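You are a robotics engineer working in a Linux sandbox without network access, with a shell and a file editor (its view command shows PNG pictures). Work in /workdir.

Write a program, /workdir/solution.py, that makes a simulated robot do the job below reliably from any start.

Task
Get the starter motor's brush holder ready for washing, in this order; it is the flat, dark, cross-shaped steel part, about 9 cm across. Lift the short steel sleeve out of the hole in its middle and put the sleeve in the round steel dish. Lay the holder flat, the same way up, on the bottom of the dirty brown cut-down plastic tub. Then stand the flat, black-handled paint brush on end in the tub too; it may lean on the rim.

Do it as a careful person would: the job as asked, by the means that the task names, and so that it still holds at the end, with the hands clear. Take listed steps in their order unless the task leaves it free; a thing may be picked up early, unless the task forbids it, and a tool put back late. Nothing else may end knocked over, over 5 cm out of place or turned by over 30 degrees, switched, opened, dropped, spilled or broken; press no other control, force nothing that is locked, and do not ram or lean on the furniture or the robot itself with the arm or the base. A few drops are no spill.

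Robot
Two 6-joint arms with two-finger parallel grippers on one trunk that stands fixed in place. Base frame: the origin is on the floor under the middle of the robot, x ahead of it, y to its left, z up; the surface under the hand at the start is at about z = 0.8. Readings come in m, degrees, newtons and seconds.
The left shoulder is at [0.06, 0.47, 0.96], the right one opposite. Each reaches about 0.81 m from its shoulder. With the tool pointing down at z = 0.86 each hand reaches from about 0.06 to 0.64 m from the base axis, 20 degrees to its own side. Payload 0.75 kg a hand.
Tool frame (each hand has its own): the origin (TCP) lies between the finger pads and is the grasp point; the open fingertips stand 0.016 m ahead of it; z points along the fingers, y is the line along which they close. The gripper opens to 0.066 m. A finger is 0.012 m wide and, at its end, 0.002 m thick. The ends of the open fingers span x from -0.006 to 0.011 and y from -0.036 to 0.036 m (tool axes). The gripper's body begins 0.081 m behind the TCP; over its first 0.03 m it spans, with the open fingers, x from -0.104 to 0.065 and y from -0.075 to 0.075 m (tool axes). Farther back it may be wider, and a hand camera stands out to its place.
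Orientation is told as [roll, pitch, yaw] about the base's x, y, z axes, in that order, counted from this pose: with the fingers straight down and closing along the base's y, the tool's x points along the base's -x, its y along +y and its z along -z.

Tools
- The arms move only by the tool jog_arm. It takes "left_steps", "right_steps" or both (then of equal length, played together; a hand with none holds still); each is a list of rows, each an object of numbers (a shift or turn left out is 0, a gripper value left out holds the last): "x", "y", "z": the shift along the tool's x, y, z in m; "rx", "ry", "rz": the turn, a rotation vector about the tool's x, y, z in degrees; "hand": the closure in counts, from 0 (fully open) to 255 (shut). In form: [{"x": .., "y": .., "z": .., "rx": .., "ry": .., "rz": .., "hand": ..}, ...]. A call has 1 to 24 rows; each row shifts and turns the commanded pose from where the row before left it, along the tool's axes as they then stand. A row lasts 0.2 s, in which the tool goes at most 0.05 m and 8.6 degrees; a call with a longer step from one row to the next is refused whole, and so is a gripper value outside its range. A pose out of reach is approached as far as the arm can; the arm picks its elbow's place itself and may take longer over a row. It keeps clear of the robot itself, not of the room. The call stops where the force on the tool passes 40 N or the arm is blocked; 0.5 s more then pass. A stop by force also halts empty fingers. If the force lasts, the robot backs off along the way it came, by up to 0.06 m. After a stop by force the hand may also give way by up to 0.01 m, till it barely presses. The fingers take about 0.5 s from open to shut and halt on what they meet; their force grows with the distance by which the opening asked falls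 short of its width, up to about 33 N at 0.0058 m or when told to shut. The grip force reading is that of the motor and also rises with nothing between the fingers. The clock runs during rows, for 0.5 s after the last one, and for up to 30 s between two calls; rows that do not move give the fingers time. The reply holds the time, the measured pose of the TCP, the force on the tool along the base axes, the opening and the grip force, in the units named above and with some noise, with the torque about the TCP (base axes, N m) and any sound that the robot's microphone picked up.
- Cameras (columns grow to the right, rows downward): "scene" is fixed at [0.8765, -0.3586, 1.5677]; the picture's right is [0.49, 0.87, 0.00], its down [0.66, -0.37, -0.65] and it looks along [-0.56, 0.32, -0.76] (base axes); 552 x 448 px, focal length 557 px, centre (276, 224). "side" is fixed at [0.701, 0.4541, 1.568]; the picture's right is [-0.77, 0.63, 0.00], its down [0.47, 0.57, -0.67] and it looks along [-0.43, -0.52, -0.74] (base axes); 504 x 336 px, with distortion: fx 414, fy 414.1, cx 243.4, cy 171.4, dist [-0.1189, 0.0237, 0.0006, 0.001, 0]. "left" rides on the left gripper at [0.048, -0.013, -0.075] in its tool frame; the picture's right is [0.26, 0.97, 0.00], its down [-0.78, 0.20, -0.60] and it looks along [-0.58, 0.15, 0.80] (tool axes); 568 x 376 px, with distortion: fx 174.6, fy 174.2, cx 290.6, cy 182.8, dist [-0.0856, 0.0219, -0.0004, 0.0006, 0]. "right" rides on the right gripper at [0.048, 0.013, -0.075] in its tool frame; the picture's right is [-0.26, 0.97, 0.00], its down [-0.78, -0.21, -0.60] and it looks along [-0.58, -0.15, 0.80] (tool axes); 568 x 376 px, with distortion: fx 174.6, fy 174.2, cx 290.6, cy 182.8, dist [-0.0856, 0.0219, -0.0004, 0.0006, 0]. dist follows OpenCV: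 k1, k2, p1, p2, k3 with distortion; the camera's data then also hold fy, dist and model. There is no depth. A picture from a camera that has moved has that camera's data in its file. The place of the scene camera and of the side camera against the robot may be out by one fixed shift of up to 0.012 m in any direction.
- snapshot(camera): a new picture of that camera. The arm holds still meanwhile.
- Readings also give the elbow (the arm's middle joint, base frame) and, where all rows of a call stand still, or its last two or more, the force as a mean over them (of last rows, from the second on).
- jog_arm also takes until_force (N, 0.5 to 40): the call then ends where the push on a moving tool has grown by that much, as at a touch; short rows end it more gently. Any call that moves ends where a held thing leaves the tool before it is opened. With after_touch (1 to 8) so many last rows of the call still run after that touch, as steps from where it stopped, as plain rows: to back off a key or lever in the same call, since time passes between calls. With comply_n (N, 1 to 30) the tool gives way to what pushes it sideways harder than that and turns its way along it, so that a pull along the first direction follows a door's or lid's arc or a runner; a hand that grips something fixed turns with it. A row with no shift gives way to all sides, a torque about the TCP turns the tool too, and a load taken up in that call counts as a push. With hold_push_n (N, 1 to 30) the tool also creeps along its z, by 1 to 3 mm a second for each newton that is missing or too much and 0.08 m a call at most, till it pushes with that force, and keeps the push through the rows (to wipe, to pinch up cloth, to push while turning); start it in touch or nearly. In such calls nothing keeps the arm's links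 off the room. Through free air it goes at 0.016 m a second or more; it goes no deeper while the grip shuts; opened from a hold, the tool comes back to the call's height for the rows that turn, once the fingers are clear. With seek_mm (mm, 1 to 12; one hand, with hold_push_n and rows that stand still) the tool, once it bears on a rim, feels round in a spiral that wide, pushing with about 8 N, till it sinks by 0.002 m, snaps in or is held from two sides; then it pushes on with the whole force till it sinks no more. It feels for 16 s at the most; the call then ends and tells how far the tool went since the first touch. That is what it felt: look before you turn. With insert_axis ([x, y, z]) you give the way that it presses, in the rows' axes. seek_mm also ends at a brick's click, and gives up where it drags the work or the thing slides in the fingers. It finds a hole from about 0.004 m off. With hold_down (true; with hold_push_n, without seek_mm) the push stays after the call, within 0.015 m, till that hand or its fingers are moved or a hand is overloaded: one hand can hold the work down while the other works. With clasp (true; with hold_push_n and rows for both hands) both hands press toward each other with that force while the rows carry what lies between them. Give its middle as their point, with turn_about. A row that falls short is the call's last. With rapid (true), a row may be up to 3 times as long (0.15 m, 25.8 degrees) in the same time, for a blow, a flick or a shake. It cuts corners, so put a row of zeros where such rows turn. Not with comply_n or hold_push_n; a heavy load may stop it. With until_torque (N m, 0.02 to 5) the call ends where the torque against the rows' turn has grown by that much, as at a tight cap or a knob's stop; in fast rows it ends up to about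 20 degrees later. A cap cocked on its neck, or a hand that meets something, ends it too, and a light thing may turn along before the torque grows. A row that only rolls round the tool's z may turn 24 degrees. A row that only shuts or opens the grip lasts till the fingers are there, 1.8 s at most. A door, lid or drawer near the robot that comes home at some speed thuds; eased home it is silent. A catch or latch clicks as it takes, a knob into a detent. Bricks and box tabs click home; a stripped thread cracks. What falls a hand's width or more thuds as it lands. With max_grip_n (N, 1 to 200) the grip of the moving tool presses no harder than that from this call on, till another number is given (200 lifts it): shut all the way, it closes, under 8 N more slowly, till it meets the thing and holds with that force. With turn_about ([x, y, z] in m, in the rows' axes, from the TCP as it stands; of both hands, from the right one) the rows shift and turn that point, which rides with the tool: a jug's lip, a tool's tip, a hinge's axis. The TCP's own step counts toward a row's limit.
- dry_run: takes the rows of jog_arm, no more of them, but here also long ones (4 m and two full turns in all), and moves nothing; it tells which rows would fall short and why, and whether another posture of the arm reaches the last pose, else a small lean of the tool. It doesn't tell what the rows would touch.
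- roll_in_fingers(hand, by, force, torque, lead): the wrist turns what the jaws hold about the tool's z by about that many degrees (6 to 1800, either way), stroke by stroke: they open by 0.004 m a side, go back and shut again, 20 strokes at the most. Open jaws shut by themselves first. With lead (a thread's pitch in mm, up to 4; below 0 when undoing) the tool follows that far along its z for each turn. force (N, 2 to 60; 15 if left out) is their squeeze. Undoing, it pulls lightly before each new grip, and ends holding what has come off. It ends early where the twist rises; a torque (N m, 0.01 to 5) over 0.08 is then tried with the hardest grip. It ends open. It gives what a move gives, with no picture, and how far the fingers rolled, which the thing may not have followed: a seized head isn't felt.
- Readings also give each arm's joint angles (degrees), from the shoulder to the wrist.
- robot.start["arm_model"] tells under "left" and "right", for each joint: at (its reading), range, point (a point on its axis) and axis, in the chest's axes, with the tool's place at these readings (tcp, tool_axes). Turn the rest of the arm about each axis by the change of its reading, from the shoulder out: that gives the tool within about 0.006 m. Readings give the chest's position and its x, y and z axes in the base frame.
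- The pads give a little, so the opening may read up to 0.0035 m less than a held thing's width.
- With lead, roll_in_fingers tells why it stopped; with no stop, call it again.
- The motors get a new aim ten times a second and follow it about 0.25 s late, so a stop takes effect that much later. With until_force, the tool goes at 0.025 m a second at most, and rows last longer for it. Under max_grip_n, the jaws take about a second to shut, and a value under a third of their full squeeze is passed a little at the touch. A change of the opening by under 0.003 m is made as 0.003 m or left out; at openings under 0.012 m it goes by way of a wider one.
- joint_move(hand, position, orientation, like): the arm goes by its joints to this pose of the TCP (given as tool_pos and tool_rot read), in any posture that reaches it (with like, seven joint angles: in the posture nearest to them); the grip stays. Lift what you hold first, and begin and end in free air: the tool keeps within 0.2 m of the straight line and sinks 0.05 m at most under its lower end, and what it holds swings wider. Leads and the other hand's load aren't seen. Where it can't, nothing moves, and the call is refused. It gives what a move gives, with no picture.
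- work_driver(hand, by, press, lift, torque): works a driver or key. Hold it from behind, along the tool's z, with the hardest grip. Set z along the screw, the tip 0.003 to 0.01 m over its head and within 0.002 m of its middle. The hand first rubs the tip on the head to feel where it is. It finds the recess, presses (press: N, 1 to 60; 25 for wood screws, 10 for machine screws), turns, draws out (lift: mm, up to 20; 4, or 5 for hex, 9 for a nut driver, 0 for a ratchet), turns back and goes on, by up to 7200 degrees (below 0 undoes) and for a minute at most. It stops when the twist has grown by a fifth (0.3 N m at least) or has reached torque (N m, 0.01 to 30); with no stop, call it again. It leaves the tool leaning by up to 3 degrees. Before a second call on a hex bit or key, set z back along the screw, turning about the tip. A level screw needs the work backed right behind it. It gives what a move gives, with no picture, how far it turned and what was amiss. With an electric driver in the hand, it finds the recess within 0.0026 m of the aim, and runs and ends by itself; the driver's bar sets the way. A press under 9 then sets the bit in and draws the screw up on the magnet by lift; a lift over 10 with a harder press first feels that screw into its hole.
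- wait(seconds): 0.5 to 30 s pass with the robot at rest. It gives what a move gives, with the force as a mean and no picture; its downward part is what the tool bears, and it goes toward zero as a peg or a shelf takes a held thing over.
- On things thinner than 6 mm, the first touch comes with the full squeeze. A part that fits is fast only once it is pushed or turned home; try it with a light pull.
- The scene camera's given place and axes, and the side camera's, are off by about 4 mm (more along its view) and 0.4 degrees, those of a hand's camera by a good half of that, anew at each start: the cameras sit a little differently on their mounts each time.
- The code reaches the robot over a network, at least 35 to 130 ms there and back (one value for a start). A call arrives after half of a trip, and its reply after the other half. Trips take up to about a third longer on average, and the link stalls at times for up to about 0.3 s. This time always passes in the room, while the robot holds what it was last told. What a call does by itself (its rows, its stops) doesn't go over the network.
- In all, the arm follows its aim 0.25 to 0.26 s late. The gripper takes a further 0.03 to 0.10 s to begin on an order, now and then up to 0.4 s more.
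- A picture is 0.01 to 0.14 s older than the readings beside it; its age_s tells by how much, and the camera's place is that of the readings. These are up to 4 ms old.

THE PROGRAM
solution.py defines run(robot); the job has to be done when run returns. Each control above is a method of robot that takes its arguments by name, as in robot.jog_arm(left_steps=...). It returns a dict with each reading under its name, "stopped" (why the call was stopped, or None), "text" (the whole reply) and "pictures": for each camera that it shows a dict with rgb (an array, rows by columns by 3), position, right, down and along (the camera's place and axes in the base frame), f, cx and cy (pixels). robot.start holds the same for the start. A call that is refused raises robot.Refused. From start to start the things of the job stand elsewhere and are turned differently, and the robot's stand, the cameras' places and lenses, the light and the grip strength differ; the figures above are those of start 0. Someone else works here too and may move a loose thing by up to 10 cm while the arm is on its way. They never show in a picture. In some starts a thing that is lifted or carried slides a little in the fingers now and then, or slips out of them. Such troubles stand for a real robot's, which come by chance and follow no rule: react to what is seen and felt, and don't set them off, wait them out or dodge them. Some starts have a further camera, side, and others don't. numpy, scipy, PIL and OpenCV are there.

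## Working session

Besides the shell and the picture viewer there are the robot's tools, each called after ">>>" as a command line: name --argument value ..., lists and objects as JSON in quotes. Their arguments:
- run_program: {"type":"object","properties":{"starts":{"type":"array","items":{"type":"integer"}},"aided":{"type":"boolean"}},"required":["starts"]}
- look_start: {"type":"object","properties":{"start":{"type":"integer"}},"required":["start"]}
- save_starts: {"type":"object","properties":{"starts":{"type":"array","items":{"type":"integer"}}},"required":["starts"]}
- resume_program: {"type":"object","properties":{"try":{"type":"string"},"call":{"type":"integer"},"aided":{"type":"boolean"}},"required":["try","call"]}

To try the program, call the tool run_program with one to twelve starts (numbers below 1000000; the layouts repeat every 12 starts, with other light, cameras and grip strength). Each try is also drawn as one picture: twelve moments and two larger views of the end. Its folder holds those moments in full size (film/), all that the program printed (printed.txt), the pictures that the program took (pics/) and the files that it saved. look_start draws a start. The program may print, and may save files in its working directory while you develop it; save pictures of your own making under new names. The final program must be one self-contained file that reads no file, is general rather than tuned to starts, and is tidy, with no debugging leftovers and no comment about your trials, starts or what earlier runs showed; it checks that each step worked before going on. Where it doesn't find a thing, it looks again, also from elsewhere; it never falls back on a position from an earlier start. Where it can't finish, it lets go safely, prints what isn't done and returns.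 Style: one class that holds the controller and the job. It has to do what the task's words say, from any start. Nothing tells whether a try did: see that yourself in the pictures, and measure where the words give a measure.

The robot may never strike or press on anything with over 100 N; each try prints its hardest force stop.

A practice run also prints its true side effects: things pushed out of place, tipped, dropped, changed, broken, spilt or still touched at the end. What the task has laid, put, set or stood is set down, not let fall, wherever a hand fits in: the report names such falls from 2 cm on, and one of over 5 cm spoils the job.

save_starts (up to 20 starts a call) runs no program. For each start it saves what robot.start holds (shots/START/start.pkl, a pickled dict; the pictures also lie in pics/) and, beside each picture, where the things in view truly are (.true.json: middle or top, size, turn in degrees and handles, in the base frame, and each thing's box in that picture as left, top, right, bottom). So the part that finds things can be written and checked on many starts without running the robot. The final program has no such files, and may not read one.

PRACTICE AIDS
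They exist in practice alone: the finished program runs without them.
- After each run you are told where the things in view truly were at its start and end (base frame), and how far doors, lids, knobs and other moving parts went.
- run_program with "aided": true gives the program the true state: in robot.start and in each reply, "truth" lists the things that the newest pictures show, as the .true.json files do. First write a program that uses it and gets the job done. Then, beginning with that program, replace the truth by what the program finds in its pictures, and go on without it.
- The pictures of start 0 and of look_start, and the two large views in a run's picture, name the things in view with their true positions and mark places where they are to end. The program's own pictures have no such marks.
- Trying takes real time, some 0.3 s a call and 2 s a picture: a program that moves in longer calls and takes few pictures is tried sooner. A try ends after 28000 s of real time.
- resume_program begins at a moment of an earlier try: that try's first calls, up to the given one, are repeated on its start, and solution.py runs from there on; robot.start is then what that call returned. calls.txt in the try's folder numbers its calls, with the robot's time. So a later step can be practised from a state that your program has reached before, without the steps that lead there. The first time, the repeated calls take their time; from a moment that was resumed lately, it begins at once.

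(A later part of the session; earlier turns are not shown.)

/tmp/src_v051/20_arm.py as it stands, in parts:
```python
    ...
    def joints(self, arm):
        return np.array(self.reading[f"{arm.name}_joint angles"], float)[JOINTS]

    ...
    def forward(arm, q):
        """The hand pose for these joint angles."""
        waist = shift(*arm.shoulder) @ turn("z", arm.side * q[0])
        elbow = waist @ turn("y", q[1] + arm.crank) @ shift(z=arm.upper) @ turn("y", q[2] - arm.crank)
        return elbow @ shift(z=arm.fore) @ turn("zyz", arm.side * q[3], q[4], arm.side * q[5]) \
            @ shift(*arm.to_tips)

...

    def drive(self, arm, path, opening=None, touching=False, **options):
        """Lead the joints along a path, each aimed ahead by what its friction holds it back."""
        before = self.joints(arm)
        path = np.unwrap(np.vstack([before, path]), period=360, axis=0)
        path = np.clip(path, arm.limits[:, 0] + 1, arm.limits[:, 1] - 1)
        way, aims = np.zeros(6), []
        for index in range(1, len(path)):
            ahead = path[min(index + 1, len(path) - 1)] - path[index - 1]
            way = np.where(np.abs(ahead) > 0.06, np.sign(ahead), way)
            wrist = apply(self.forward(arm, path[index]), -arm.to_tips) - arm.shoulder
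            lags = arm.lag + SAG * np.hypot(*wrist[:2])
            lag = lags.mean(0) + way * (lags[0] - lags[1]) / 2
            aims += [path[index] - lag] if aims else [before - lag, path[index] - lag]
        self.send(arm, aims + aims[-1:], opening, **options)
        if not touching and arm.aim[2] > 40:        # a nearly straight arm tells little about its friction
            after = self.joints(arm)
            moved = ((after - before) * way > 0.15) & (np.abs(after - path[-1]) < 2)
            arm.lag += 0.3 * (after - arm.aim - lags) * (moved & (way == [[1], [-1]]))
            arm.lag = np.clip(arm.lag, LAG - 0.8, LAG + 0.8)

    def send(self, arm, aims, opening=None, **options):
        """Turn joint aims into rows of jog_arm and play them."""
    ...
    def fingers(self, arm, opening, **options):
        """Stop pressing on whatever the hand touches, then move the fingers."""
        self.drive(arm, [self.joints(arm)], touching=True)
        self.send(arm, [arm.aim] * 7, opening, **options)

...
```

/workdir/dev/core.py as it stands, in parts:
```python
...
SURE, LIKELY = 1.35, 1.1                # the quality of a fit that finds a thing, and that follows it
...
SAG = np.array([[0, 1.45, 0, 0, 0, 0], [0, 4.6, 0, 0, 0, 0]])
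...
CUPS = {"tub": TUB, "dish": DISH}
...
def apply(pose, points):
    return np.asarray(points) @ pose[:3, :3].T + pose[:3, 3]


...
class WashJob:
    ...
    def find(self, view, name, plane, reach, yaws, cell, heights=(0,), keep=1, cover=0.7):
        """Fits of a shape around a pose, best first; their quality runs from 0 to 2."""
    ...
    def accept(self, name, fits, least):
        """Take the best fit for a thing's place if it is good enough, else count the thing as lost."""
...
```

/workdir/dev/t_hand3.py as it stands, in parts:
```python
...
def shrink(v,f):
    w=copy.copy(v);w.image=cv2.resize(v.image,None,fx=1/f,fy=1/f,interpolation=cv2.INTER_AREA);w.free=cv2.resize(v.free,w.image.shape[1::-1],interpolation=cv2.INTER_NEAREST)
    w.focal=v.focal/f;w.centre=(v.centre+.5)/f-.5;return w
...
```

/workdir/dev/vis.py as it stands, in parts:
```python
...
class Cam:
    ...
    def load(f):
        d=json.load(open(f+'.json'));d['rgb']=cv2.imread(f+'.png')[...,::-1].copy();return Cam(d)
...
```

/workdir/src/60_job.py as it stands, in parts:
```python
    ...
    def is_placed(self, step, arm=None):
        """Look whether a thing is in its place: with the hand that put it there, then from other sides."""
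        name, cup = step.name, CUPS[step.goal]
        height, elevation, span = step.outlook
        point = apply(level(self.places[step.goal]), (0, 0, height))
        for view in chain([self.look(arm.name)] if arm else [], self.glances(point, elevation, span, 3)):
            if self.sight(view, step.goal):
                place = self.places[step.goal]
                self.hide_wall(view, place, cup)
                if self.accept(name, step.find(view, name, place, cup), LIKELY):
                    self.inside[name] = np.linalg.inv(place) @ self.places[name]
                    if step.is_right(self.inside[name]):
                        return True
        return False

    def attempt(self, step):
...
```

```bash
cd /workdir; cat src/40_plan.py; cat dev/dbg.py; cat dev/e17.py; cat dev/sm.sh; cat dev/gr.sh; cat dev/t_short.py dev/t_rise.py
```

```text
    # ---------------------------------------------------------------- planning

    def hand_points(self, arm):
        """Points on the half open fingers, on their rail and on the two camera housings."""
        sections = [self.finger_corners(0.04, s) for s in (-1, 1)]
        fingers = [np.linspace(corners[:-1], corners[1:], 5).reshape(-1, 3) for corners in sections]
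        plates = [grid(np.linspace(*xs, 6), np.linspace(*ys, count), -back) for xs, ys, count, back in (
            ((-0.0335, 0.0205), (-0.075, 0.075), 16, 0.092),
            ((0.0385, 0.0605), (0.002 * arm.side, 0.024 * arm.side), 3, 0.088),
            ((-0.1135, -0.0535), (-0.023, 0.023), 6, 0.124))]
        return np.vstack(fingers + plates)

    def cups(self):
        return [(self.places[name], cup) for name, cup in CUPS.items() if name in self.places]

    def resting(self, name):
        """A thing's pose, made level unless it leans."""
        place = self.places[name]
        return place if slope(place) > LEANING else level(place)

    def headroom(self, arm, pose):
        """How far a hand and its load are over the least height at which they may travel."""
        points, laden = arm.points, self.load and self.load.arm is arm
        if laden:
            points = np.vstack([points, apply(self.load.pose, OUTLINES[self.load.name])])
        points = apply(pose, points)
        ground = np.full(len(points), 0.04)
        for place, cup in self.cups():
            beside = np.hypot(*(points - place[:3, 3])[:, :2].T) - cup.radius - 0.035
            if cup is TUB:
                beside = np.minimum(beside, place[0, 3] + cup.radius - points[:, 0])    # unknown things lie behind it
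            rim = cup.height + (max(place[2, 3] - TABLE, 0) if laden else 0)
            ground = np.maximum(ground, rim + 0.024 - np.maximum(beside, 0))
        if "brush" in self.places and not self.load:
            tip = apply(self.places["brush"], (-BRUSH.length / 2, 0, 0))
            beside = np.hypot(*(points - tip)[:, :2].T) - 0.04
            ground = np.maximum(ground, tip[2] - TABLE + 0.024 - 3 * np.maximum(beside, 0))
        return (points[:, 2] - TABLE - ground).min()

    def clearance(self, arm, pose):
        """The least distance of a hand from the walls of the tub and the dish, and of its body from the table."""
        points = apply(pose, arm.points) - [0, 0, TABLE]
        gaps = [points[arm.points[:, 2] < -0.08, 2].min()]
        for place, cup in self.cups():
            beside = np.hypot(*(points - place[:3, 3])[:, :2].T) - cup.radius
            gaps.append(np.hypot(beside, np.maximum(points[:, 2] - cup.height, 0)).min())
        return min(gaps)

    def strain(self, arm, poses, tight=False):
        """How hard a series of hand poses is: near 0 if easy, and over 1 if it asks too much of the
        arm's reach or joints or, unless it is meant to be tight, leaves too little room. Turning
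        the joints far counts too, as that changes the error of their readings."""
        joints = np.array([self.inverse(arm, pose) for pose in poses])
        slack = np.minimum(joints - arm.limits[:, 0], arm.limits[:, 1] - joints)[:, [0, 1, 3, 4, 5]].min()
        room = 1 if tight else min(self.clearance(arm, pose) for pose in poses)
        parts = [(max(self.stretch(arm, pose) for pose in poses) - 0.53) / (STRETCH + 0.004 - 0.53),
                 (30 - slack) / 24, (30 - joints[:, 4].min()) / 22, (0.025 - room) / 0.02]
        return (np.maximum(parts, 0) ** 4).sum() + (np.ptp(joints, axis=0).max() / 120) ** 2

    def best_way(self, arm, step, grasp):
        """The easiest way to put a thing in its place from this grasp, and its strain."""
        goal = level(self.places[step.goal])

        def cost(bother, way):
            poses = [goal @ pose @ grasp.pose for pose in way]
            twist = self.inverse(arm, poses[0])[5] - self.joints(arm)[5] if self.load else 0
            return bother + self.strain(arm, poses, tight=step.name == "holder") + (twist / 400) ** 2

        return min(((cost(bother, way), way) for bother, way in step.ways(grasp)),
                   key=lambda option: option[0], default=(np.inf, None))

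    def prospects(self, step):
        """Each arm and grasp, the present one too, with how much harder it makes the placing than the best of them."""
        choices = list(product(self.arms.values(), step.grasps()))
        if self.load:
            choices.append((self.load.arm, self.load.grasp))
        options = [(arm, grasp, self.best_way(arm, step, grasp)[0]) for arm, grasp in choices]
        least = min(strain for _, _, strain in options)
        if least > HOPELESS:
            raise Setback(f"neither hand can get at the {step.goal}")
        return [(arm, grasp, strain - least) for arm, grasp, strain in options]

    def best_grasp(self, place, prospects):
        """The cost, arm, side of the thing and grasp that suit both pick and place, or else the pick."""
        options = []
        for arm, grasp, onward in prospects:
            for side in grasp.sides:
                strain = self.strain(arm, [place @ turn("z", side) @ pose for pose in grasp.stages + [grasp.pose]])
                cost = strain + grasp.bother + min(onward, DETOUR) + DETOUR * (strain > BEARABLE)
                options.append((cost, arm, side, grasp))
        return min(options, key=lambda option: option[0])

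    def free_spots(self, name):
        """Poses between the places where things were seen to lie, each with a cost for being crowded."""
        others = np.vstack([apply(place, OUTLINES[other]) for other, place in self.places.items() if other != name])
        points = {tuple(np.round((share * first + (1 - share) * second) / 0.03) * 0.03)
                  for first in self.bench for second in self.bench for share in (0.25, 0.5)}
        spots = [shift(*point, TABLE) @ turn("z", yaw) for point in sorted(points) for yaw in range(0, 360, 30)]
        rooms = [distance.cdist(apply(spot, OUTLINES[name])[:, :2], others[:, :2]).min() for spot in spots]
        return [((max(0.06 - room, 0) / 0.015) ** 2, spot) for room, spot in zip(rooms, spots) if room > 0.03]

    def lookouts(self, point, elevation, span):
        """The free arms' poses from which their cameras have a point in plain view, easiest first,
        each with the bearing of the camera from the point."""
        options = []
        for arm in self.arms.values():
            if self.load and self.load.arm is arm:
                continue
            for azimuth in range(0, 360, 30):
                for roll in range(0, 360, 45):
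                    pose = shift(*point) @ turn("zy", azimuth, -90 - elevation) @ shift(z=-span) \
                        @ turn("zx", roll, -18) @ np.linalg.inv(arm.mount)
                    strain = self.strain(arm, [pose])
                    if strain < 1 and self.headroom(arm, pose) > 0:
                        travel = np.abs(self.inverse(arm, pose) - self.joints(arm)).max()
                        options.append((strain + travel / 100 + arm.parked, arm, azimuth, pose))
        return [option[1:] for option in sorted(options, key=lambda option: option[0])]


np.set_printoptions(precision=1,suppress=True,linewidth=200)
import time as _time,pickle as _pickle
NM={'holder':'brush holder','tub':'cut-down tub','dish':'steel parts dish','brush':'paint brush','sleeve':'keeper sleeve'}
def fmt(p): return f"{(p[:3,3]*1e3).round(1)} yaw {bearing(p[:2,0]):.1f} slope {slope(p):.1f}"
def log(*a):
    with open('log.txt','a') as f: print(*a,file=f)
class Spy:
    def __init__(s,r): s.r=r;s.start=r.start;s.Refused=r.Refused;s.n=0;s.TR={};s.t=0;s.see(r.start)
    def see(s,rep):
        s.t=rep.get('time',s.t)
        for t in rep.get('truth',[]):
            k={v:k for k,v in NM.items()}.get(t['name'])
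            if not k: continue
            o=s.TR.get(k)
            if o is None or np.abs(np.subtract(o['centre'],t['centre'])).max()>.0015 or abs(o['tilt']-t['tilt'])>1 or abs(wrap(o['yaw']-t['yaw']))>3:
                s.TR[k]=t;log(f"         TRUE {k} {t['centre']} yaw {t['yaw']} tilt {t['tilt']} z {t.get('foot_top_z')}")
    def __getattr__(s,n):
        def call(**k):
            rep=getattr(s.r,n)(**k);s.n+=1;s.see(rep);return rep
        return call
class Dev(WashJob):
    VIEWS=[]
    def rep(s,arm,goal,tag):
        h=s.hand(arm);r=s.reading
        log(f"{s.robot.n:3d} {tag:8s} {arm.name[0]} t{r['time']:.0f} at {(h[:3,3]*1e3).round(0)} err {(h[:3,3]-goal[:3,3])*1e3} {between(goal,h)[3:]} q {s.joints(arm).round(0)} F {r[arm.name+'_contact_force']} w {s.width(arm)} {r['stopped'] or ''}")
    def straight(s,arm,goal,*a,**k):
        try: super().straight(arm,goal,*a,**k)
        finally: s.rep(arm,goal,'straight')
    def swing(s,arm,goal,*a,**k):
        try: super().swing(arm,goal,*a,**k)
        finally: s.rep(arm,goal,'swing')
    def fingers(s,arm,opening,*a,**k):
        h=s.hand(arm)
        try: super().fingers(arm,opening,*a,**k)
        finally: s.rep(arm,h,f'grip {opening:.3f}')
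    def look(s,camera):
        v=super().look(camera);log(f"{s.robot.n:3d} look {camera}");v.call=s.robot.n;v.camera=camera
        s.VIEWS.append({k:x for k,x in vars(v).items() if k not in('image','free')}|dict(width=s.width(s.arms[camera]) if camera in SIDE else None,places=dict(s.places),load=s.load and (s.load.name,s.load.arm.name,s.load.pose),truth=dict(s.robot.TR)))
        _pickle.dump(s.VIEWS,open('views.pkl','wb'));return v
    def find(s,view,name,plane,reach,*a,**k):
        t=_time.time();F=super().find(view,name,plane,reach,*a,**k)
        log(f"      find {name} r{reach if not np.ndim(reach) else 'all'} "+(f"{F[0].quality:.2f} {fmt(F[0].pose)} next {[round(f.quality,2) for f in F[1:] if apart(f.pose,F[0].pose)>.01][:2]}" if F else 'none')+f" {_time.time()-t:.1f}s");return F
    def pick(s,name,P):
        m=s.mark(name);c,arm,side,g=s.best_grasp(s.resting(m),P);b=s.resting(m)@turn('z',side)
        log(f"PLAN {name} {arm.name} side {side} tilt {180-slope(g.pose):.0f} flip {int(g.pose[0,0]>0)} pick {s.strain(arm,[b@p for p in g.stages+[g.pose]]):.2f} place {min(o for a,h,o in P if a is arm and h is g):.2f}");super().pick(name,P)
    DR=[]
    def drive(s,arm,path,opening=None,touching=False,**k):
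        b=s.joints(arm);super().drive(arm,path,opening,touching,**k)
        s.DR.append(dict(arm=arm.name,call=s.robot.n,before=b,path=np.array(path),aim=arm.aim.copy(),after=s.joints(arm),touching=touching,load=s.load and s.load.name,F=s.reading[arm.name+'_contact_force']));_pickle.dump(s.DR,open('drives.pkl','wb'))
    def find_standing(s,v,n,place,cup):
        F=super().find_standing(v,n,place,cup);f=max(F,key=lambda f:f.quality,default=None)
        if f: p=np.linalg.inv(place)@f.pose;log('   STANDING',f"lean {np.degrees(np.arccos(-p[2,0])):.1f} q {f.quality:.2f} centre {apply(p,(0,0,.0065))*1e3}")
        return F
    def is_placed(s,step,arm=None):
        r=super().is_placed(step,arm);log('   PLACED',step.name,r);return r
    def note(s,arm):
        T=s.robot.TR;M=np.linalg.inv(s.places['tub'])@s.hand(arm)@s.load.pose;foot=apply(M,(.0985,0,.0065));c=apply(M,(0,0,.0065));t=''
        if 'brush' in T: t=f"| centre err {1e3*(c-np.array(T['brush']['centre'])+[*T['tub']['centre'][:2],TABLE])} lean err {slope(M)-T['brush']['tilt']:.1f}"
        log('   NOTE foot r %.1f z %.1f az %.0f lean %.1f'%(1e3*np.hypot(*foot[:2]),1e3*foot[2]-4,bearing(foot),slope(M)-90),t)
    def track(s,arm,name):
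        super().track(arm,name)
        if s.load and s.load.name=='brush': s.note(arm)
    def carry(s,pose,pace=None,**k):
        super().carry(pose,pace,**k)
        if s.load.name=='brush' and pace==.003: s.note(s.load.arm)
    def set_foot(s,*a):
        r=super().set_foot(*a);log('   FOOT felt over seen %.1f'%(1e3*between(s.places['tub'],r)[2]));return r
    def measure_seat(s,view):
        p=s.load.pose;super().measure_seat(view);log('   MEASURED' if p is not s.load.pose else '   UNSEEN',between(np.linalg.inv(s.load.first_grasp.pose)@GRIP,s.load.pose@GRIP)*[1e3,1e3,1e3,1,1,1])
    def tub_around(s,view,*a):
        before=s.places['tub'];r=super().tub_around(view,*a);brush=view.hand@s.load.pose
        if 'brush' in s.robot.TR:
            tub=r
            T=s.robot.TR;b=T['brush'];g=between(tub,s.hand(s.load.arm))[:3];y=np.radians(b['yaw']);h=abs(np.cos(np.radians(b['tilt'])))
            top=np.array([-np.cos(y)*h,-np.sin(y)*h,np.sqrt(1-h*h)]);c=np.array(b['centre'])-[*T['tub']['centre'][:2],TABLE];tg=c+.04*top;f=c-.0985*top;u=tg[:2]/np.hypot(*tg[:2])
            a=between(brush,tub@shift(z=TUB.height))[1];ta=-(c-.025*top)[:2]@brush[:2,1]
            log(f"   GRIP {'ok' if r is not before else 'LOST'} seen {1e3*np.hypot(*g[:2]):.0f}/{1e3*g[2]:.0f}a{1e3*a:.0f} true {1e3*np.hypot(*tg[:2]):.0f}/{1e3*tg[2]:.0f}a{1e3*ta:.0f} L{np.degrees(np.arcsin(top[:2]@u)):.0f} f{1e3*f[:2]@u:.0f} z{1e3*(b['foot_top_z'][0]-.804):.0f} t{T['tub']['tilt']}")
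        return r
    def attempt(s,step):
        log('ATTEMPT',step.name)
        try: super().attempt(step)
        except Setback as e: log('SETBACK',e);raise
    def calibrate(s,arm,p):
        super().calibrate(arm,p);log('cal',arm.name,between(arm.given_mount,arm.mount)*[1e3,1e3,1e3,1,1,1])
def run(robot):
    s=Dev(Spy(robot));s.work();s.look('scene')
_cs=WashJob.check_seat
def _check_seat(s,view):
    try: _cs(s,view)
    finally: log('   SEAT tilt %.0f'%s.load.grasp.tilt,(between(s.load.first_grasp.pose,s.load.grasp.pose)*[1e3,1e3,1e3,1,1,1]))
Dev.check_seat=_check_seat
class Fall(Dev):
    """stands the brush on the holder the first time, so that it falls over"""
    done=False
    def set_foot(s,above,below):
        if s.done: return super().set_foot(above,below)
        s.done=True;T=s.places['tub'];az=bearing(below[:2,2]);arm=s.load.arm;g=s.load.grasp
        lean=28 if s.places['tub'][1,3]>-.045 else 33
        s.carry(T@turn('z',az)@standing(0,.03,5),.004);s.carry(T@turn('z',az)@standing(-.002,.016,10),.003,touching=True)
        s.carry(T@turn('z',az)@standing(-.012,.015,lean),.003,touching=True)
        s.release(g.opening);s.straight(arm,s.hand(arm)@shift(z=-.06),.008);log('LET FALL')
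        raise Setback('test')
def run(robot):
    s=Fall(Spy(robot));s.work();s.look('scene')
#!/bin/bash
# sm.sh run-prefix : one line per try
for d in /workdir/runs/$1_*; do echo "$(basename $d): $(grep -E "SETBACK|PLAN|STANDING" $d/log.txt | sed -E 's/ +/ /g; s/SETBACK the /!/; s/was stopped.*/stop/; s/PLAN (.)[a-z]* (.)[a-z]* side [0-9]* tilt ([-0-9]*) flip (.) pick ([0-9.]*) place ([0-9.inf]*)/\1\2\3f\4(\5,\6)/; s/ STANDING lean ([0-9]*)[0-9.]* q ([0-9.]*).*/L\1q\2/' | uniq -c | sed -E 's/^ *1 //; s/^ *([0-9]+) /\1x/' | tr '\n' ';' | cut -c1-${2:-400})"; done
#!/bin/bash
for d in /workdir/runs/$1_*; do echo "$(basename $d | sed 's/.*start//'): $(grep -E -B2 "GRIP" $d/log.txt | grep -E "GRIP|find tub" | sed -E 's/ *find tub r0.03 ([0-9.]*).*/q\1/; s/ *find tub r0.14.*/W/; s/ *GRIP (ok )?seen//; s/true/T/' | tr '\n' ' ' | sed 's/ q/ | q/g') => $(grep 'TRUE brush' $d/log.txt | tail -1 | sed -E 's/.*tilt ([0-9]*) z \[([0-9.]*).*/\1 \2/')"; done
import glob,re,numpy as np
np.set_printoptions(precision=1,suppress=True,linewidth=200)
D={}
for f in sorted(glob.glob('/workdir/runs/0[345]*/log.txt')):
    L=open(f).read().split('\n');name=None;last=None
    for l in L:
        if l.startswith('PLAN'): name=l.split()[1]
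        if ' straight ' in l: last=l
        if 'grip 0.000' in l and last and name:
            g=lambda l:np.array(re.search(r'err \[(.*?)\]',l)[1].split(),float)
            q=np.array(re.search(r' q \[(.*?)\]',l)[1].split(),float)
            D.setdefault(name,[]).append((f.split('/')[-2],g(last),g(l),float(re.search(r' w (\S+)',l)[1]),q[2]))
for n,v in D.items():
    e=np.array([x[1] for x in v]);t=np.array([x[1]+x[2] for x in v])
    print(n,len(v),'approach z pct',np.percentile(e[:,2],[0,10,50,90,100]),'after grip',np.percentile(t[:,2],[0,10,50,90,100]),'xy',np.percentile(np.hypot(*e[:,:2].T),[50,90,100]))
    for x in v:
        if x[1][2]>3 or x[3]<.008: print('   ',x)
import glob,re,sys,numpy as np
np.set_printoptions(precision=1,suppress=True,linewidth=200)
D={}
for f in sorted(glob.glob('/workdir/runs/0*/log.txt')):
    if f.split('/')[-2][:3]<sys.argv[1]: continue
    L=open(f).read().split('\n');name=None;held=False
    for l in L:
        if l.startswith('PLAN'): name=l.split()[1]
        if ' grip 0.' in l and name:
            e=np.array(re.search(r'err \[(.*?)\]',l)[1].split(),float);q=np.array(re.search(r' q \[(.*?)\]',l)[1].split(),float)
            shut='grip 0.000' in l
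            D.setdefault((name,'shut' if shut else 'open'),[]).append((f.split('/')[-2],e[2],q[2],np.hypot(*e[:2])))
for n,v in D.items():
    z=np.array([x[1] for x in v]);q=np.array([x[2] for x in v])
    print(n,len(v),np.percentile(z,[0,10,50,90,100]),'| by elbow',[(a,round(float(z[(q>=a)&(q<b)].mean()),1),int(((q>=a)&(q<b)).sum())) for a,b in((0,40),(40,55),(55,70),(70,180)) if ((q>=a)&(q<b)).any()],[(x[0],x[1].item(),x[2].item()) for x in v if x[1]>5])
```

```bash
cd /workdir; python dev/t_rise.py 040 | cut -c1-900; python dev/t_short.py | cut -c1-220 | head -70; grep -n -B12 -A4 "SETBACK" runs/057_*175/log.txt | cut -c1-220 | head -40
```

```text
('sleeve', 'shut') 44 [0.  0.2 0.7 3.7 8.3] | by elbow [(40, 3.6, 12), (55, 0.8, 28), (70, 0.6, 4)] [('040_start117', 5.9, 45.0), ('049_start117', 5.7, 45.0), ('057_start175', 8.3, 53.0)]
('sleeve', 'open') 44 [-0.6 -0.1  0.2  0.8  7.4] | by elbow [(40, 3.9, 2), (55, 0.9, 3), (70, 0.2, 39)] [('057_start175', 7.4, 52.0)]
('holder', 'shut') 44 [-0.2  0.2  0.8  2.   7.4] | by elbow [(0, 6.8, 2), (40, 0.9, 3), (55, 1.2, 10), (70, 0.7, 29)] [('049_start117', 6.1, 36.0), ('049_start118', 7.4, 38.0)]
('holder', 'open') 42 [-0.2  0.1  1.   7.4 10.8] | by elbow [(0, 3.9, 20), (40, 2.2, 5), (55, 1.2, 11), (70, 0.5, 6)] [('040_start119', 10.8, 31.0), ('049_start140', 7.1, 43.0), ('056_start172', 5.9, 32.0), ('056_start176', 9.0, 30.0), ('056_start179', 7.4, 28.0), ('056_start180', 8.4, 38.0), ('057_start172', 5.9, 31.0), ('058_start172', 5.7, 30.0), ('058_start179', 7.9, 31.0), ('058_start180', 5.8, 37.0)]
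('brush', 'shut') 62 [-0.4  0.   0.4  1.7  5.5] | by elbow [(0, 5.2, 3), (40, 4.7, 1), (55, 1.0, 7), (70, 0.4, 51)] [('040_start128', 5.5, 38.0), ('048_start116', 5.5, 38.0)]
('brush', 'open') 62 [-2.9 -1.2  0.2  1.   8.1] | by elbow [(0, 8.1, 1), (55, 0.1, 1), (70, -0.0, 60)] [('058_start179', 8.1, 37.0)]
('upturned', 'shut') 13 [-0.2  0.2  0.9  1.2  2. ] | by elbow [(55, 1.3, 1), (70, 0.8, 12)] []
('upturned', 'open') 11 [-0.4  0.2  0.4  1.2  1.3] | by elbow [(0, 1.2, 1), (55, 0.3, 2), (70, 0.5, 8)] []
sleeve 68 approach z pct [0.4 1.1 2.5 4.4 7.3] after grip [ 0.5  1.5  3.5  7.  15.4] xy [1.6 2.5 2.9]
    ('030_start132', array([-0.3, -1.8,  3.3]), array([ 1.1, -2.3,  3.7]), 0.0293, np.float64(60.0))
    ('030_start133', array([ 0.1, -1.4,  4.8]), array([ 0.1, -0.1,  0. ]), 0.0293, np.float64(53.0))
    ('030_start135', array([ 1.3, -2.5,  7.3]), array([-0. ,  0.3,  0.2]), 0.0293, np.float64(65.0))
    ('032_start144', array([-0.1, -1.3,  3.4]), array([-0.1,  0.5, -0.2]), 0.0293, np.float64(62.0))
    ('035_start121', array([ 0.4, -0.9,  4.2]), array([ 0.5, -0.3,  2.7]), 0.0294, np.float64(52.0))
    ('036_start121', array([ 0.6, -1.1,  4.1]), array([ 0. , -0.2,  0.2]), 0.0294, np.float64(53.0))
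    ('036_start128', array([ 1.4, -1.5,  3.1]), array([-0.4, -0.8,  1.1]), 0.0294, np.float64(61.0))
    ('040_start117', array([ 0.4, -2.1,  3.6]), array([ 1. , -2.8,  5.9]), 0.0293, np.float64(45.0))
    ('040_start128', array([ 0.4, -1.2,  3.9]), array([ 0.1, -0.3,  0.5]), 0.0292, np.float64(62.0))
    ('043_start131', array([ 0.7, -2.6,  4.1]), array([ 0.6, -0.8,  0.8]), 0.0295, np.float64(67.0))
    ('045_start109', array([-1.7, -1.2,  4.2]), array([-0.2, -0.3,  0.5]), 0.0295, np.float64(53.0))
    ('045_start116', array([ 2.5, -1.4,  4.2]), array([ 1.7, -1.9,  3.9]), 0.0292, np.float64(61.0))
    ('048_start116', array([ 1.1, -1.4,  3.8]), array([ 1.2, -1.1,  3. ]), 0.0292, np.float64(61.0))
    ('049_start117', array([ 0.7, -1.5,  3.5]), array([ 0.8, -2.4,  5.7]), 0.0293, np.float64(45.0))
    ('052_start172', array([ 1.2, -1.9,  6.4]), array([0.7, 0.1, 0.5]), 0.0293, np.float64(68.0))
    ('057_start172', array([ 1.3, -0.4,  6.5]), array([ 0.1, -0.1,  0.5]), 0.0293, np.float64(68.0))
    ('057_start175', array([ 2.1, -2. ,  7.1]), array([ 2.6, -3.8,  8.3]), 0.0, np.float64(53.0))
    ('057_start175', array([0.7, 2.4, 7.3]), array([0.4, 0.9, 0.6]), 0.0292, np.float64(104.0))
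    ('058_start172', array([ 1.2, -0.4,  6.5]), array([-0.2, -0.4,  0.5]), 0.0293, np.float64(68.0))
    ('058_start173', array([ 0.3, -1.6,  3.4]), array([ 1. , -1.2,  2.1]), 0.0294, np.float64(54.0))
holder 69 approach z pct [2.4 2.7 3.5 4.5 6.6] after grip [ 2.6  2.9  4.4  5.7 12.9] xy [2.1 3.  3.3]
    ('030_start130', array([0.2, 2. , 4.6]), array([0.4, 1. , 0.3]), 0.0165, np.float64(80.0))
    ('030_start131', array([ 1. , -3. ,  3.8]), array([ 0.1, -0.8,  0.7]), 0.0167, np.float64(64.0))
    ('030_start132', array([0.5, 2.6, 3.1]), array([-0.7, -0.7,  1. ]), 0.0167, np.float64(80.0))
    ('030_start133', array([2.6, 0.8, 3.3]), array([1.2, 0.2, 0.9]), 0.0165, np.float64(93.0))
    ('030_start136', array([ 0.7, -2.3,  3.5]), array([ 0.5, -0.6,  0.9]), 0.0163, np.float64(64.0))
    ('030_start137', array([0.2, 3.2, 4.8]), array([ 0.6, -0.1,  0.7]), 0.0166, np.float64(102.0))
    ('032_start140', array([1.4, 1.6, 4. ]), array([2.4, 2.6, 8.9]), 0.0163, np.float64(28.0))
    ('032_start140', array([0.8, 1.4, 4.2]), array([0.7, 0.7, 4.6]), 0.0163, np.float64(32.0))
    ('032_start144', array([-0.3,  2.2,  4. ]), array([ 0.2, -0.3,  0.3]), 0.0166, np.float64(79.0))
    ('035_start119', array([ 2.4, -0.9,  4.6]), array([ 0.6,  0.1, -0.1]), 0.0166, np.float64(73.0))
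    ('035_start121', array([0.7, 1. , 3.8]), array([0.5, 0.3, 0.5]), 0.0165, np.float64(92.0))
    ('035_start126', array([-0.4,  1.8,  4.1]), array([ 0.2, -0.1,  0.2]), 0.0164, np.float64(88.0))
    ('035_start130', array([1.2, 2.1, 4.5]), array([0.2, 0.3, 0.4]), 0.0165, np.float64(80.0))
    ('035_start140', array([2.2, 0.8, 3.8]), array([0.4, 0.2, 1.6]), 0.0163, np.float64(58.0))
    ('036_start119', array([2.9, 0.9, 4.5]), array([-0.1,  0.2,  0.2]), 0.0166, np.float64(72.0))
    ('036_start121', array([1.3, 2.1, 3.5]), array([ 0.9, -0.1,  0.9]), 0.0165, np.float64(92.0))
    ('036_start126', array([-0.5,  1.6,  3.9]), array([ 0.3, -0.6,  0.5]), 0.0164, np.float64(88.0))
    ('036_start128', array([0.8, 2.7, 3.9]), array([0.1, 0. , 0.3]), 0.0166, np.float64(52.0))
    ('036_start130', array([0.4, 1.7, 4.6]), array([0.5, 0.9, 1. ]), 0.0165, np.float64(79.0))
    ('036_start140', array([ 2.8, -1.5,  3.9]), array([0.2, 0.3, 0.5]), 0.0163, np.float64(59.0))
    ('036_start144', array([0.4, 2.7, 3.9]), array([0.6, 0.7, 1.2]), 0.0163, np.float64(79.0))
    ('040_start119', array([ 2.6, -1.7,  4. ]), array([ 0.3, -0.2,  0.5]), 0.0164, np.float64(72.0))
    ('040_start125', array([0.8, 1.7, 4. ]), array([ 1.2, -0.2,  0.4]), 0.0166, np.float64(100.0))
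    ('040_start128', array([-1.3,  2.3,  3.8]), array([-0.4,  0.1,  0.9]), 0.0164, np.float64(53.0))
    ('040_start130', array([0.2, 2.1, 4.3]), array([0.6, 1.2, 0.4]), 0.0165, np.float64(80.0))
    ('040_start140', array([2.2, 0.8, 3.6]), array([1.1, 1.3, 1.8]), 0.0163, np.float64(60.0))
    ('041_start131', array([ 1.5, -1.5,  3.2]), array([ 1. , -1.3,  3.5]), 0.0164, np.float64(64.0))
    ('044_start144', array([2.4, 1.2, 3.3]), array([0.5, 0.9, 0.9]), 0.0166, np.float64(87.0))
    ('045_start109', array([-0.2, -0.2,  3.9]), array([-0. , -0.3,  0.2]), 0.0165, np.float64(104.0))
    ('045_start110', array([0.4, 2.1, 3.3]), array([-0.7,  1.3,  0.8]), 0.0166, np.float64(111.0))
    ('045_start118', array([-0.8,  2.7,  3.2]), array([-0.3,  0.6,  0.5]), 0.0165, np.float64(78.0))
    ('045_start123', array([-2.7, -1.1,  3.7]), array([-0.9, -0.6, -0.1]), 0.0165, np.float64(94.0))
    ('048_start130', array([-0. ,  1.8,  4.3]), array([0.5, 0.4, 0.6]), 0.0165, np.float64(80.0))
    ('048_start140', array([0.1, 1.3, 4. ]), array([-0.2,  0.1,  1. ]), 0.0163, np.float64(59.0))
    ('049_start110', array([0.1, 0.1, 3.3]), array([1.1, 0.1, 0.3]), 0.0166, np.float64(100.0))
    ('049_start117', array([1.1, 2.5, 3.2]), array([1.9, 1.2, 6.1]), 0.0164, np.float64(36.0))
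    ('049_start118', array([0.9, 1.5, 3.1]), array([3.1, 3.2, 7.4]), 0.0165, np.float64(38.0))
    ('049_start130', array([0.5, 2.8, 4.6]), array([0. , 0.2, 0.3]), 0.0165, np.float64(80.0))
    ('049_start140', array([ 0.9, -1.6,  3.4]), array([ 0.3, -0.4,  0.4]), 0.0163, np.float64(67.0))
    ('049_start140', array([2.6, 2.1, 4.1]), array([ 0.2, -0.4,  1.1]), 0.0163, np.float64(50.0))
    ('050_start110', array([-0.1,  0.1,  3.2]), array([ 0.6, -0.3,  0.6]), 0.0163, np.float64(99.0))
    ('050_start110', array([-1.4,  2.5,  3.8]), array([0.4, 0.9, 0.6]), 0.0166, np.float64(89.0))
    ('050_start112', array([ 2.7, -1.4,  3.9]), array([ 1.1, -1.4,  2.4]), 0.0164, np.float64(70.0))
    ('052_start172', array([ 0.8, -0.4,  3.1]), array([ 0.9, -0.2,  0.7]), 0.0165, np.float64(79.0))
    ('056_start172', array([ 0.5, -0.2,  3.1]), array([ 1.1, -1.4,  1.5]), 0.0163, np.float64(65.0))
    ('056_start174', array([-0.6,  2. ,  3.2]), array([1.1, 0.7, 1.2]), 0.0164, np.float64(86.0))
    ('056_start176', array([1. , 1.1, 3.2]), array([0.9, 1.5, 1.9]), 0.0165, np.float64(72.0))
    ('056_start178', array([0.4, 2.6, 6.6]), array([1.6, 0.3, 1. ]), 0.0164, np.float64(78.0))
28-  3 look left
29-      find holder r0.03 1.83 [364.3 -96.4 793.2] yaw -94.4 slope 5.6 next [] 0.1s
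30-  4 straight l t20 at [361. -98. 835.] err [0.3 0.7 2.5] [-0.2  0.2  0.3] q [ 59.  51.  53.  13.  54. -43.] F [0.4, 1.6, 4.7] w 0.0459 
31-  5 look left
32-      find holder r0.03 1.82 [357.7 -99.  792.9] yaw -95.0 slope 5.7 next [] 0.1s
33-  6 straight l t22 at [ 356. -101.  817.] err [ 0.4 -0.6  0.7] [-0.1 -0.2 -0.1] q [ 59.  52.  54.  14.  51. -44.] F [2.9, -3.5, 4.9] w 0.0459 
34-  7 look left
35-      find holder r0.03 1.75 [ 355.6 -100.7  793.3] yaw -95.3 slope 5.6 next [] 0.1s
36-         TRUE holder [0.361, -0.102, 0.806] yaw -90.0 tilt 0 z [0.8, 0.813]
37-  8 straight l t25 at [ 357. -103.  808.] err [ 2.1 -2.   7.1] [-0.6 -0.7 -0.2] q [ 59.  53.  55.  14.  50. -44.] F [2.0, -2.7, 8.7] w 0.0459 
38- 10 grip 0.000 l t29 at [ 360. -107.  817.] err [ 2.6 -3.8  8.3] [-0.3 -0.3  0.3] q [ 59.  53.  53.  14.  51. -44.] F [-6.4, 11.5, 0.0] w 0.0 
39- 12 grip 0.008 l t32 at [ 362. -110.  824.] err [ 2.4 -2.6  7.4] [-0.5 -0.1  0.3] q [ 59.  53.  52.  14.  52. -44.] F [-0.6, 1.8, 1.7] w 0.0081 
40:SETBACK the fingers missed the sleeve
41-ATTEMPT sleeve
42- 13 straight l t34 at [ 362. -109.  874.] err [-0.2  0.4  1. ] [0.2 0.4 0.1] q [ 59.  50.  47.  12.  59. -42.] F [0.6, -1.7, -9.5] w 0.0081 
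43- 14 swing    l t38 at [317. -62. 953.] err [-0.2  0.4  3.2] [-0.   0.1 -0.1] q [ 73.  38.  55. -24.  73. -85.] F [8.3, -24.1, 0.2] w 0.0659 
44- 15 look left
```

```bash
cd /workdir; cat > dev/t_dr2.py <<'E'
import pickle,sys,glob,numpy as np
np.set_printoptions(precision=2,suppress=True,linewidth=220,formatter={'float':lambda x:'%7.2f'%x})
D=pickle.load(open(glob.glob(f'/workdir/runs/{sys.argv[1]}*/drives.pkl')[0],'rb'))
for d in D:
    if int(sys.argv[2])<=d['call']<=int(sys.argv[3]):
        print(d['call'],d['arm'][0],'T' if d['touching'] else ' ','q',d['after'][:3],'want',(d['path'][-1]-d['before'])[:3],'got',(d['after']-d['before'])[:3],'lag',(d['after']-d['aim']),d['F'])
E
python dev/t_dr2.py 057_start175 0 22; echo; python dev/t_dr2.py 049_start117 0 14;
```

```text
1 r   q [  17.00  -23.30  116.00] want [ -31.79  -24.96   38.75] got [ -32.40  -24.70   38.70] lag [  -0.61    0.94   -0.50    0.50    0.18   -0.61] [10.2, 4.5, 5.5]
2 l   q [  58.40   47.70   48.90] want [  -2.27   28.96  -15.29] got [  -2.20   29.00  -15.60] lag [   0.07   -0.30   -0.01   -0.13    0.87    0.09] [-13.2, 20.8, -0.6]
4 l   q [  58.70   50.70   53.10] want [   0.28    3.16    4.48] got [   0.30    3.00    4.20] lag [  -0.18   -0.48   -0.73   -0.17    1.02    0.18] [0.4, 1.6, 4.7]
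6 l   q [  59.20   51.90   54.50] want [   0.48    1.24    1.36] got [   0.50    1.20    1.40] lag [  -0.17   -0.41   -0.49    0.00    0.47    0.03] [2.9, -3.5, 4.9]
8 l T q [  59.20   52.80   54.80] want [  -0.00    1.37    0.50] got [   0.00    0.90    0.30] lag [  -0.08   -0.86   -0.72   -0.18    0.56    0.48] [2.0, -2.7, 8.7]
9 l T q [  59.20   52.90   52.90] want [   0.00    0.00    0.00] got [   0.00    0.10   -1.90] lag [  -0.08    1.00   -2.06   -0.16    1.56    0.10] [-11.6, 20.1, 1.2]
11 l T q [  59.20   53.00   51.50] want [   0.00    0.00    0.00] got [   0.00    0.10   -1.50] lag [  -0.08    1.01   -1.66   -0.46    1.26    0.30] [-8.7, 15.7, -0.2]
13 l T q [  59.20   50.40   46.70] want [  -0.01   -2.84   -4.09] got [   0.00   -2.60   -4.80] lag [  -0.07    2.45   -0.50    0.05    0.86   -0.38] [0.6, -1.7, -9.5]
14 l   q [  72.60   38.10   54.80] want [  13.34  -12.11    8.43] got [  13.40  -12.30    8.10] lag [  -0.13    1.86   -0.85    0.05    0.31    0.05] [8.3, -24.1, 0.2]
16 l   q [  17.00  -23.70  116.70] want [ -54.99  -61.66   61.25] got [ -55.60  -61.80   61.90] lag [  -0.59    0.49    0.03    0.62   -0.59   -0.81] [10.1, -4.5, 2.6]
17 r   q [  60.40   21.60   95.10] want [  43.40   45.09  -20.96] got [  43.50   45.30  -21.30] lag [  -0.10   -0.31   -0.04    0.02    0.25   -0.14] [-4.6, -10.4, 1.9]
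19 r   q [  60.80   24.10  102.20] want [   0.32    2.23    7.14] got [   0.40    2.50    7.10] lag [  -0.09   -0.21   -0.51   -0.17    0.34    0.14] [0.6, 2.3, 5.2]
21 r   q [  60.50   25.40  103.10] want [  -0.56    1.36    0.99] got [  -0.30    1.30    0.90] lag [   0.08   -0.46   -0.56    0.25    0.73   -0.10] [0.9, 3.7, 5.5]

1 r   q [  17.40  -24.10  116.30] want [ -23.20  -31.84   36.65] got [ -23.40  -32.40   36.90] lag [  -0.20    0.12   -0.20    0.40    0.21   -0.10] [9.5, 4.9, 5.7]
2 l   q [  63.60   49.10   45.80] want [   2.40   28.64  -15.68] got [   2.60   28.50  -16.10] lag [   0.00   -0.48   -0.12    0.16    0.46   -0.26] [-9.0, 19.9, 0.3]
4 l   q [  63.90   54.40   44.80] want [   0.27    5.70   -0.68] got [   0.30    5.30   -1.00] lag [  -0.11   -0.76   -0.14    0.41    0.23   -0.13] [-0.2, 3.9, 4.4]
6 l   q [  63.80   56.40   45.00] want [  -0.24    1.72    0.56] got [  -0.10    2.00    0.20] lag [   0.14   -0.20   -0.81    0.19    0.56   -0.38] [-8.2, 15.5, 3.6]
8 l T q [  63.70   57.00   46.10] want [  -0.21    0.89    1.12] got [  -0.10    0.60    1.10] lag [   0.11   -0.68   -0.58    0.10    0.26   -0.19] [0.5, -3.2, 6.3]
9 l T q [  63.70   57.00   45.10] want [   0.00    0.00    0.00] got [   0.00    0.00   -1.00] lag [  -0.06    0.93   -1.24    0.35    0.66   -0.29] [-7.8, 17.2, -2.0]
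11 l T q [  63.70   55.10   44.10] want [  -0.03   -1.95   -0.45] got [   0.00   -2.00   -0.80] lag [  -0.04    2.20   -0.27   -0.07   -0.23    0.16] [12.6, -25.6, -5.0]
13 l T q [  63.60   54.20   38.90] want [  -0.05   -1.44   -3.95] got [  -0.10   -0.90   -5.20] lag [  -0.11    2.79   -1.17    0.26    0.80   -0.17] [1.0, -0.4, -8.0]
14 l   q [  37.10   26.00   90.30] want [ -26.56  -27.89   50.97] got [ -26.50  -28.20   51.40] lag [   0.06    1.39   -0.13    1.45    0.08   -0.72] [14.4, -11.9, -2.3]
```

```bash
cd /workdir; cp -r src /tmp/src_pre059; python - <<'E'
import re
p='src/20_arm.py';s=open(p).read()
s=s.replace('''    def drive(self, arm, path, opening=None, touching=False, **options):''','''    def lags(self, arm, q):
        """How far the joints stay from their aims at these angles: when they grow, and when they shrink."""
        wrist = apply(self.forward(arm, q), -arm.to_tips) - arm.shoulder
        return arm.lag + SAG * np.hypot(*wrist[:2])

    def drive(self, arm, path, opening=None, touching=False, **options):''')
s=s.replace('''            wrist = apply(self.forward(arm, path[index]), -arm.to_tips) - arm.shoulder
            lags = arm.lag + SAG * np.hypot(*wrist[:2])
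''','''            lags = self.lags(arm, path[index])
''')
s=s.replace('''        """Stop pressing on whatever the hand touches, then move the fingers."""
        self.drive(arm, [self.joints(arm)], touching=True)
''','''        """Ease the push on whatever the hand touches, then move the fingers."""
        slack = self.joints(arm) - self.lags(arm, self.joints(arm)).mean(0)
        self.send(arm, [(arm.aim + slack) / 2] * 2)
''')
open(p,'w').write(s)
p='src/60_job.py';s=open(p).read()
s=s.replace('''        name, cup = step.name, CUPS[step.goal]
        height, elevation, span = step.outlook
''','''        name, cup, sightings = step.name, CUPS[step.goal], []
        height, elevation, span = step.outlook
''')
s=s.replace('''                if self.accept(name, step.find(view, name, place, cup), LIKELY):
                    self.inside[name] = np.linalg.inv(place) @ self.places[name]
                    if step.is_right(self.inside[name]):
                        return True
        return False
''','''                fits = step.find(view, name, place, cup)
                sightings += fits
                if self.accept(name, fits, LIKELY):
                    self.inside[name] = np.linalg.inv(place) @ self.places[name]
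                    if step.is_right(self.inside[name]):
                        return True
        self.accept(name, sightings, LIKELY)        # it is taken anew from where it was seen best
        return False
''')
open(p,'w').write(s)
E
diff -r src /tmp/src_pre059; grep -n -A400 "LET FALL" runs/058_start179/log.txt | grep -E "STANDING|SETBACK|PLAN|TRUE brush|find brush|grip|PLACED" | cut -c1-200 | head -60
```

```text
diff -r src/20_arm.py /tmp/src_pre059/20_arm.py
76,80d75
<     def lags(self, arm, q):
<         """How far the joints stay from their aims at these angles: when they grow, and when they shrink."""
<         wrist = apply(self.forward(arm, q), -arm.to_tips) - arm.shoulder
<         return arm.lag + SAG * np.hypot(*wrist[:2])
< 
90c85,86
<             lags = self.lags(arm, path[index])
---
>             wrist = apply(self.forward(arm, path[index]), -arm.to_tips) - arm.shoulder
>             lags = arm.lag + SAG * np.hypot(*wrist[:2])
121,123c117,118
<         """Ease the push on whatever the hand touches, then move the fingers."""
<         slack = self.joints(arm) - self.lags(arm, self.joints(arm)).mean(0)
<         self.send(arm, [(arm.aim + slack) / 2] * 2)
---
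>         """Stop pressing on whatever the hand touches, then move the fingers."""
>         self.drive(arm, [self.joints(arm)], touching=True)
diff -r src/60_job.py /tmp/src_pre059/60_job.py
286c286
<         name, cup, sightings = step.name, CUPS[step.goal], []
---
>         name, cup = step.name, CUPS[step.goal]
293,295c293
<                 fits = step.find(view, name, place, cup)
<                 sightings += fits
<                 if self.accept(name, fits, LIKELY):
---
>                 if self.accept(name, step.find(view, name, place, cup), LIKELY):
299d296
<         self.accept(name, sightings, LIKELY)        # it is taken anew from where it was seen best
155-SETBACK test
157-         TRUE brush [0.504, 0.006, 0.883] yaw 1.0 tilt 129 z [0.802, 0.965]
163-   STANDING lean 52.1 q 0.89 centre [-30.4 -17.2  67.5]
168-   STANDING lean 48.5 q 0.90 centre [-39.4   0.1  69.5]
173-   STANDING lean 37.2 q 1.60 centre [-47.  -8.  83.]
174-   PLACED brush False
175-PLAN brush left side 0 tilt 48 flip 0 pick 2.69 place inf
178-      find brush r0.03 1.49 [494.3   5.7 898.7] yaw -10.6 slope 66.4 next [] 0.1s
181-      find brush r0.03 1.31 [491.8   2.6 891.8] yaw -8.0 slope 66.0 next [] 0.1s
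182-      find brush r0.14 1.24 [491.8   2.2 890.8] yaw -8.0 slope 66.0 next [0.99, 0.94] 0.4s
185-      find brush r0.03 1.17 [491.    5.6 899.5] yaw -6.4 slope 65.8 next [] 0.1s
186-      find brush r0.14 1.12 [492.4   3.9 893.8] yaw -7.1 slope 66.1 next [1.04, 0.89] 0.4s
188-         TRUE brush [0.502, 0.001, 0.881] yaw 8.0 tilt 135 z [0.806, 0.955]
189- 89 grip 0.000 l t181 at [473.   6. 938.] err [ 1.  -0.2  4.5] [ 0.2 -0.4  0.1] q [41. 48. 38. 22. 78. 66.] F [-14.2, 12.6, -6.8] w 0.0 
190- 91 grip 0.008 l t185 at [474.   6. 946.] err [ 0.5 -0.6  8.1] [ 0.3 -0.1  0.2] q [41. 48. 37. 22. 80. 66.] F [-2.9, 3.3, 0.4] w 0.008 
191-SETBACK the fingers missed the brush
197-   STANDING lean 47.4 q 1.28 centre [-49.7 -15.2  77.7]
201-   STANDING lean 55.3 q 1.04 centre [-38.2  -7.9  67.3]
206-   STANDING lean 54.2 q 0.94 centre [ 18.4 -30.4  65.5]
207-   PLACED brush False
210-      find brush rall 1.08 [701.  109.  813.1] yaw -164.2 slope 0.1 next [1.01, 0.91] 1.3s
216-      find brush rall 1.19 [402.   20.3 797.8] yaw -0.2 slope 0.1 next [1.13, 1.12] 1.6s
217-      find brush rall 1.15 [ 692.4 -357.8  797.2] yaw -172.5 slope 0.1 next [1.1, 1.03] 1.4s
218-      find brush rall 1.18 [282.  -94.8 794.7] yaw -87.2 slope 0.0 next [1.03, 1.0] 1.3s
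219-      find brush rall 1.14 [268.7 149.9 798.3] yaw 100.5 slope 0.0 next [1.1, 1.02] 1.3s
222-      find brush rall 1.08 [ 719.4 -515.5  788.5] yaw -5.9 slope 0.0 next [1.04, 1.0] 1.3s
225-      find brush rall 1.08 [ 724.3 -339.1  800.1] yaw -177.4 slope 0.0 next [0.99, 0.93] 1.3s
228-      find brush rall 1.01 [709.5 -63.1 799.6] yaw -162.6 slope 0.1 next [1.01, 0.97] 1.3s
231-      find brush rall 1.26 [ 630.  -383.8  786.1] yaw -98.5 slope 0.1 next [0.85, 0.84] 1.4s
235-      find brush rall 1.29 [ 643.3 -206.4  792.8] yaw 89.8 slope 0.1 next [1.2, 1.18] 1.4s
238-      find brush rall 1.13 [ 623.5 -332.2  797. ] yaw -90.7 slope 0.2 next [1.09, 1.08] 1.3s
241-      find brush rall 1.08 [725.2  99.1 782. ] yaw 10.3 slope 0.2 next [0.96, 0.94] 1.3s
244-      find brush rall 0.99 [667.6   9.3 819.4] yaw -15.8 slope 0.2 next [0.94, 0.87] 1.4s
245-SETBACK the brush was not found
250-   STANDING lean 53.8 q 0.95 centre [-37.  -19.8  70.7]
254-   STANDING lean 51.8 q 1.22 centre [-49.  -15.5  77.1]
259-   STANDING lean 23.2 q 0.86 centre [ 34.8 -44.1  96.3]
260-   PLACED brush False
263-      find brush rall 1.07 [710.6 262.3 804.6] yaw 177.1 slope 0.1 next [0.95, 0.94] 1.4s
269-      find brush rall 1.18 [403.8  19.9 798.8] yaw -0.5 slope 0.1 next [1.12, 1.1] 1.4s
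270-      find brush rall 1.16 [290.1  99.6 788.9] yaw 86.6 slope 0.1 next [1.12, 1.01] 1.4s
271-      find brush rall 1.12 [265.7 105.6 812.9] yaw 96.2 slope 0.1 next [1.11, 1.1] 1.4s
272-      find brush rall 1.08 [262.1 150.2 797.2] yaw 90.7 slope 0.0 next [1.04, 0.99] 1.4s
275-      find brush rall 1.13 [ 696.2 -504.7  796.8] yaw -12.8 slope 0.0 next [1.0, 0.97] 1.4s
278-      find brush rall 1.08 [ 741.7 -342.3  785.1] yaw -170.8 slope 0.2 next [0.99, 0.92] 1.4s
281-      find brush rall 1.01 [735.5   9.6 795.1] yaw 177.4 slope 0.1 next [1.01, 0.94] 1.4s
284-      find brush rall 1.05 [543.9 -27.5 802. ] yaw -65.5 slope 0.0 next [1.04, 0.97] 1.4s
287-      find brush rall 1.04 [ 618.2 -290.8  795.1] yaw -96.9 slope 0.2 next [1.03, 1.02] 1.3s
291-      find brush rall 1.23 [ 644.7 -228.2  789. ] yaw 91.0 slope 0.1 next [1.16, 1.08] 1.3s
294-      find brush rall 1.17 [ 555.3 -133.4  805.7] yaw 90.3 slope 0.2 next [1.14, 1.12] 1.3s
297-      find brush rall 0.95 [647.3  85.7 802.6] yaw -174.8 slope 0.0 next [0.87, 0.86] 1.2s
298-SETBACK the brush was not found
303-   STANDING lean 53.7 q 1.01 centre [-25.4 -17.8  59.1]
307-   STANDING lean 48.0 q 1.27 centre [-48.1 -14.   81.7]
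312-   STANDING lean 52.2 q 0.86 centre [ 25.9 -15.5  60.8]
313-   PLACED brush False
316-      find brush rall 1.08 [701.4 109.1 814.5] yaw -164.2 slope 0.1 next [1.07, 0.92] 1.3s
322-      find brush rall 1.22 [401.2  20.4 797.4] yaw -0.3 slope 0.1 next [1.12, 1.09] 1.3s
323-      find brush rall 1.21 [291.2 104.3 783.8] yaw 87.0 slope 0.0 next [1.14, 1.06] 1.3s
324-      find brush rall 1.18 [276.5 -86.2 793.3] yaw -91.7 slope 0.0 next [1.08, 1.0] 1.3s
```

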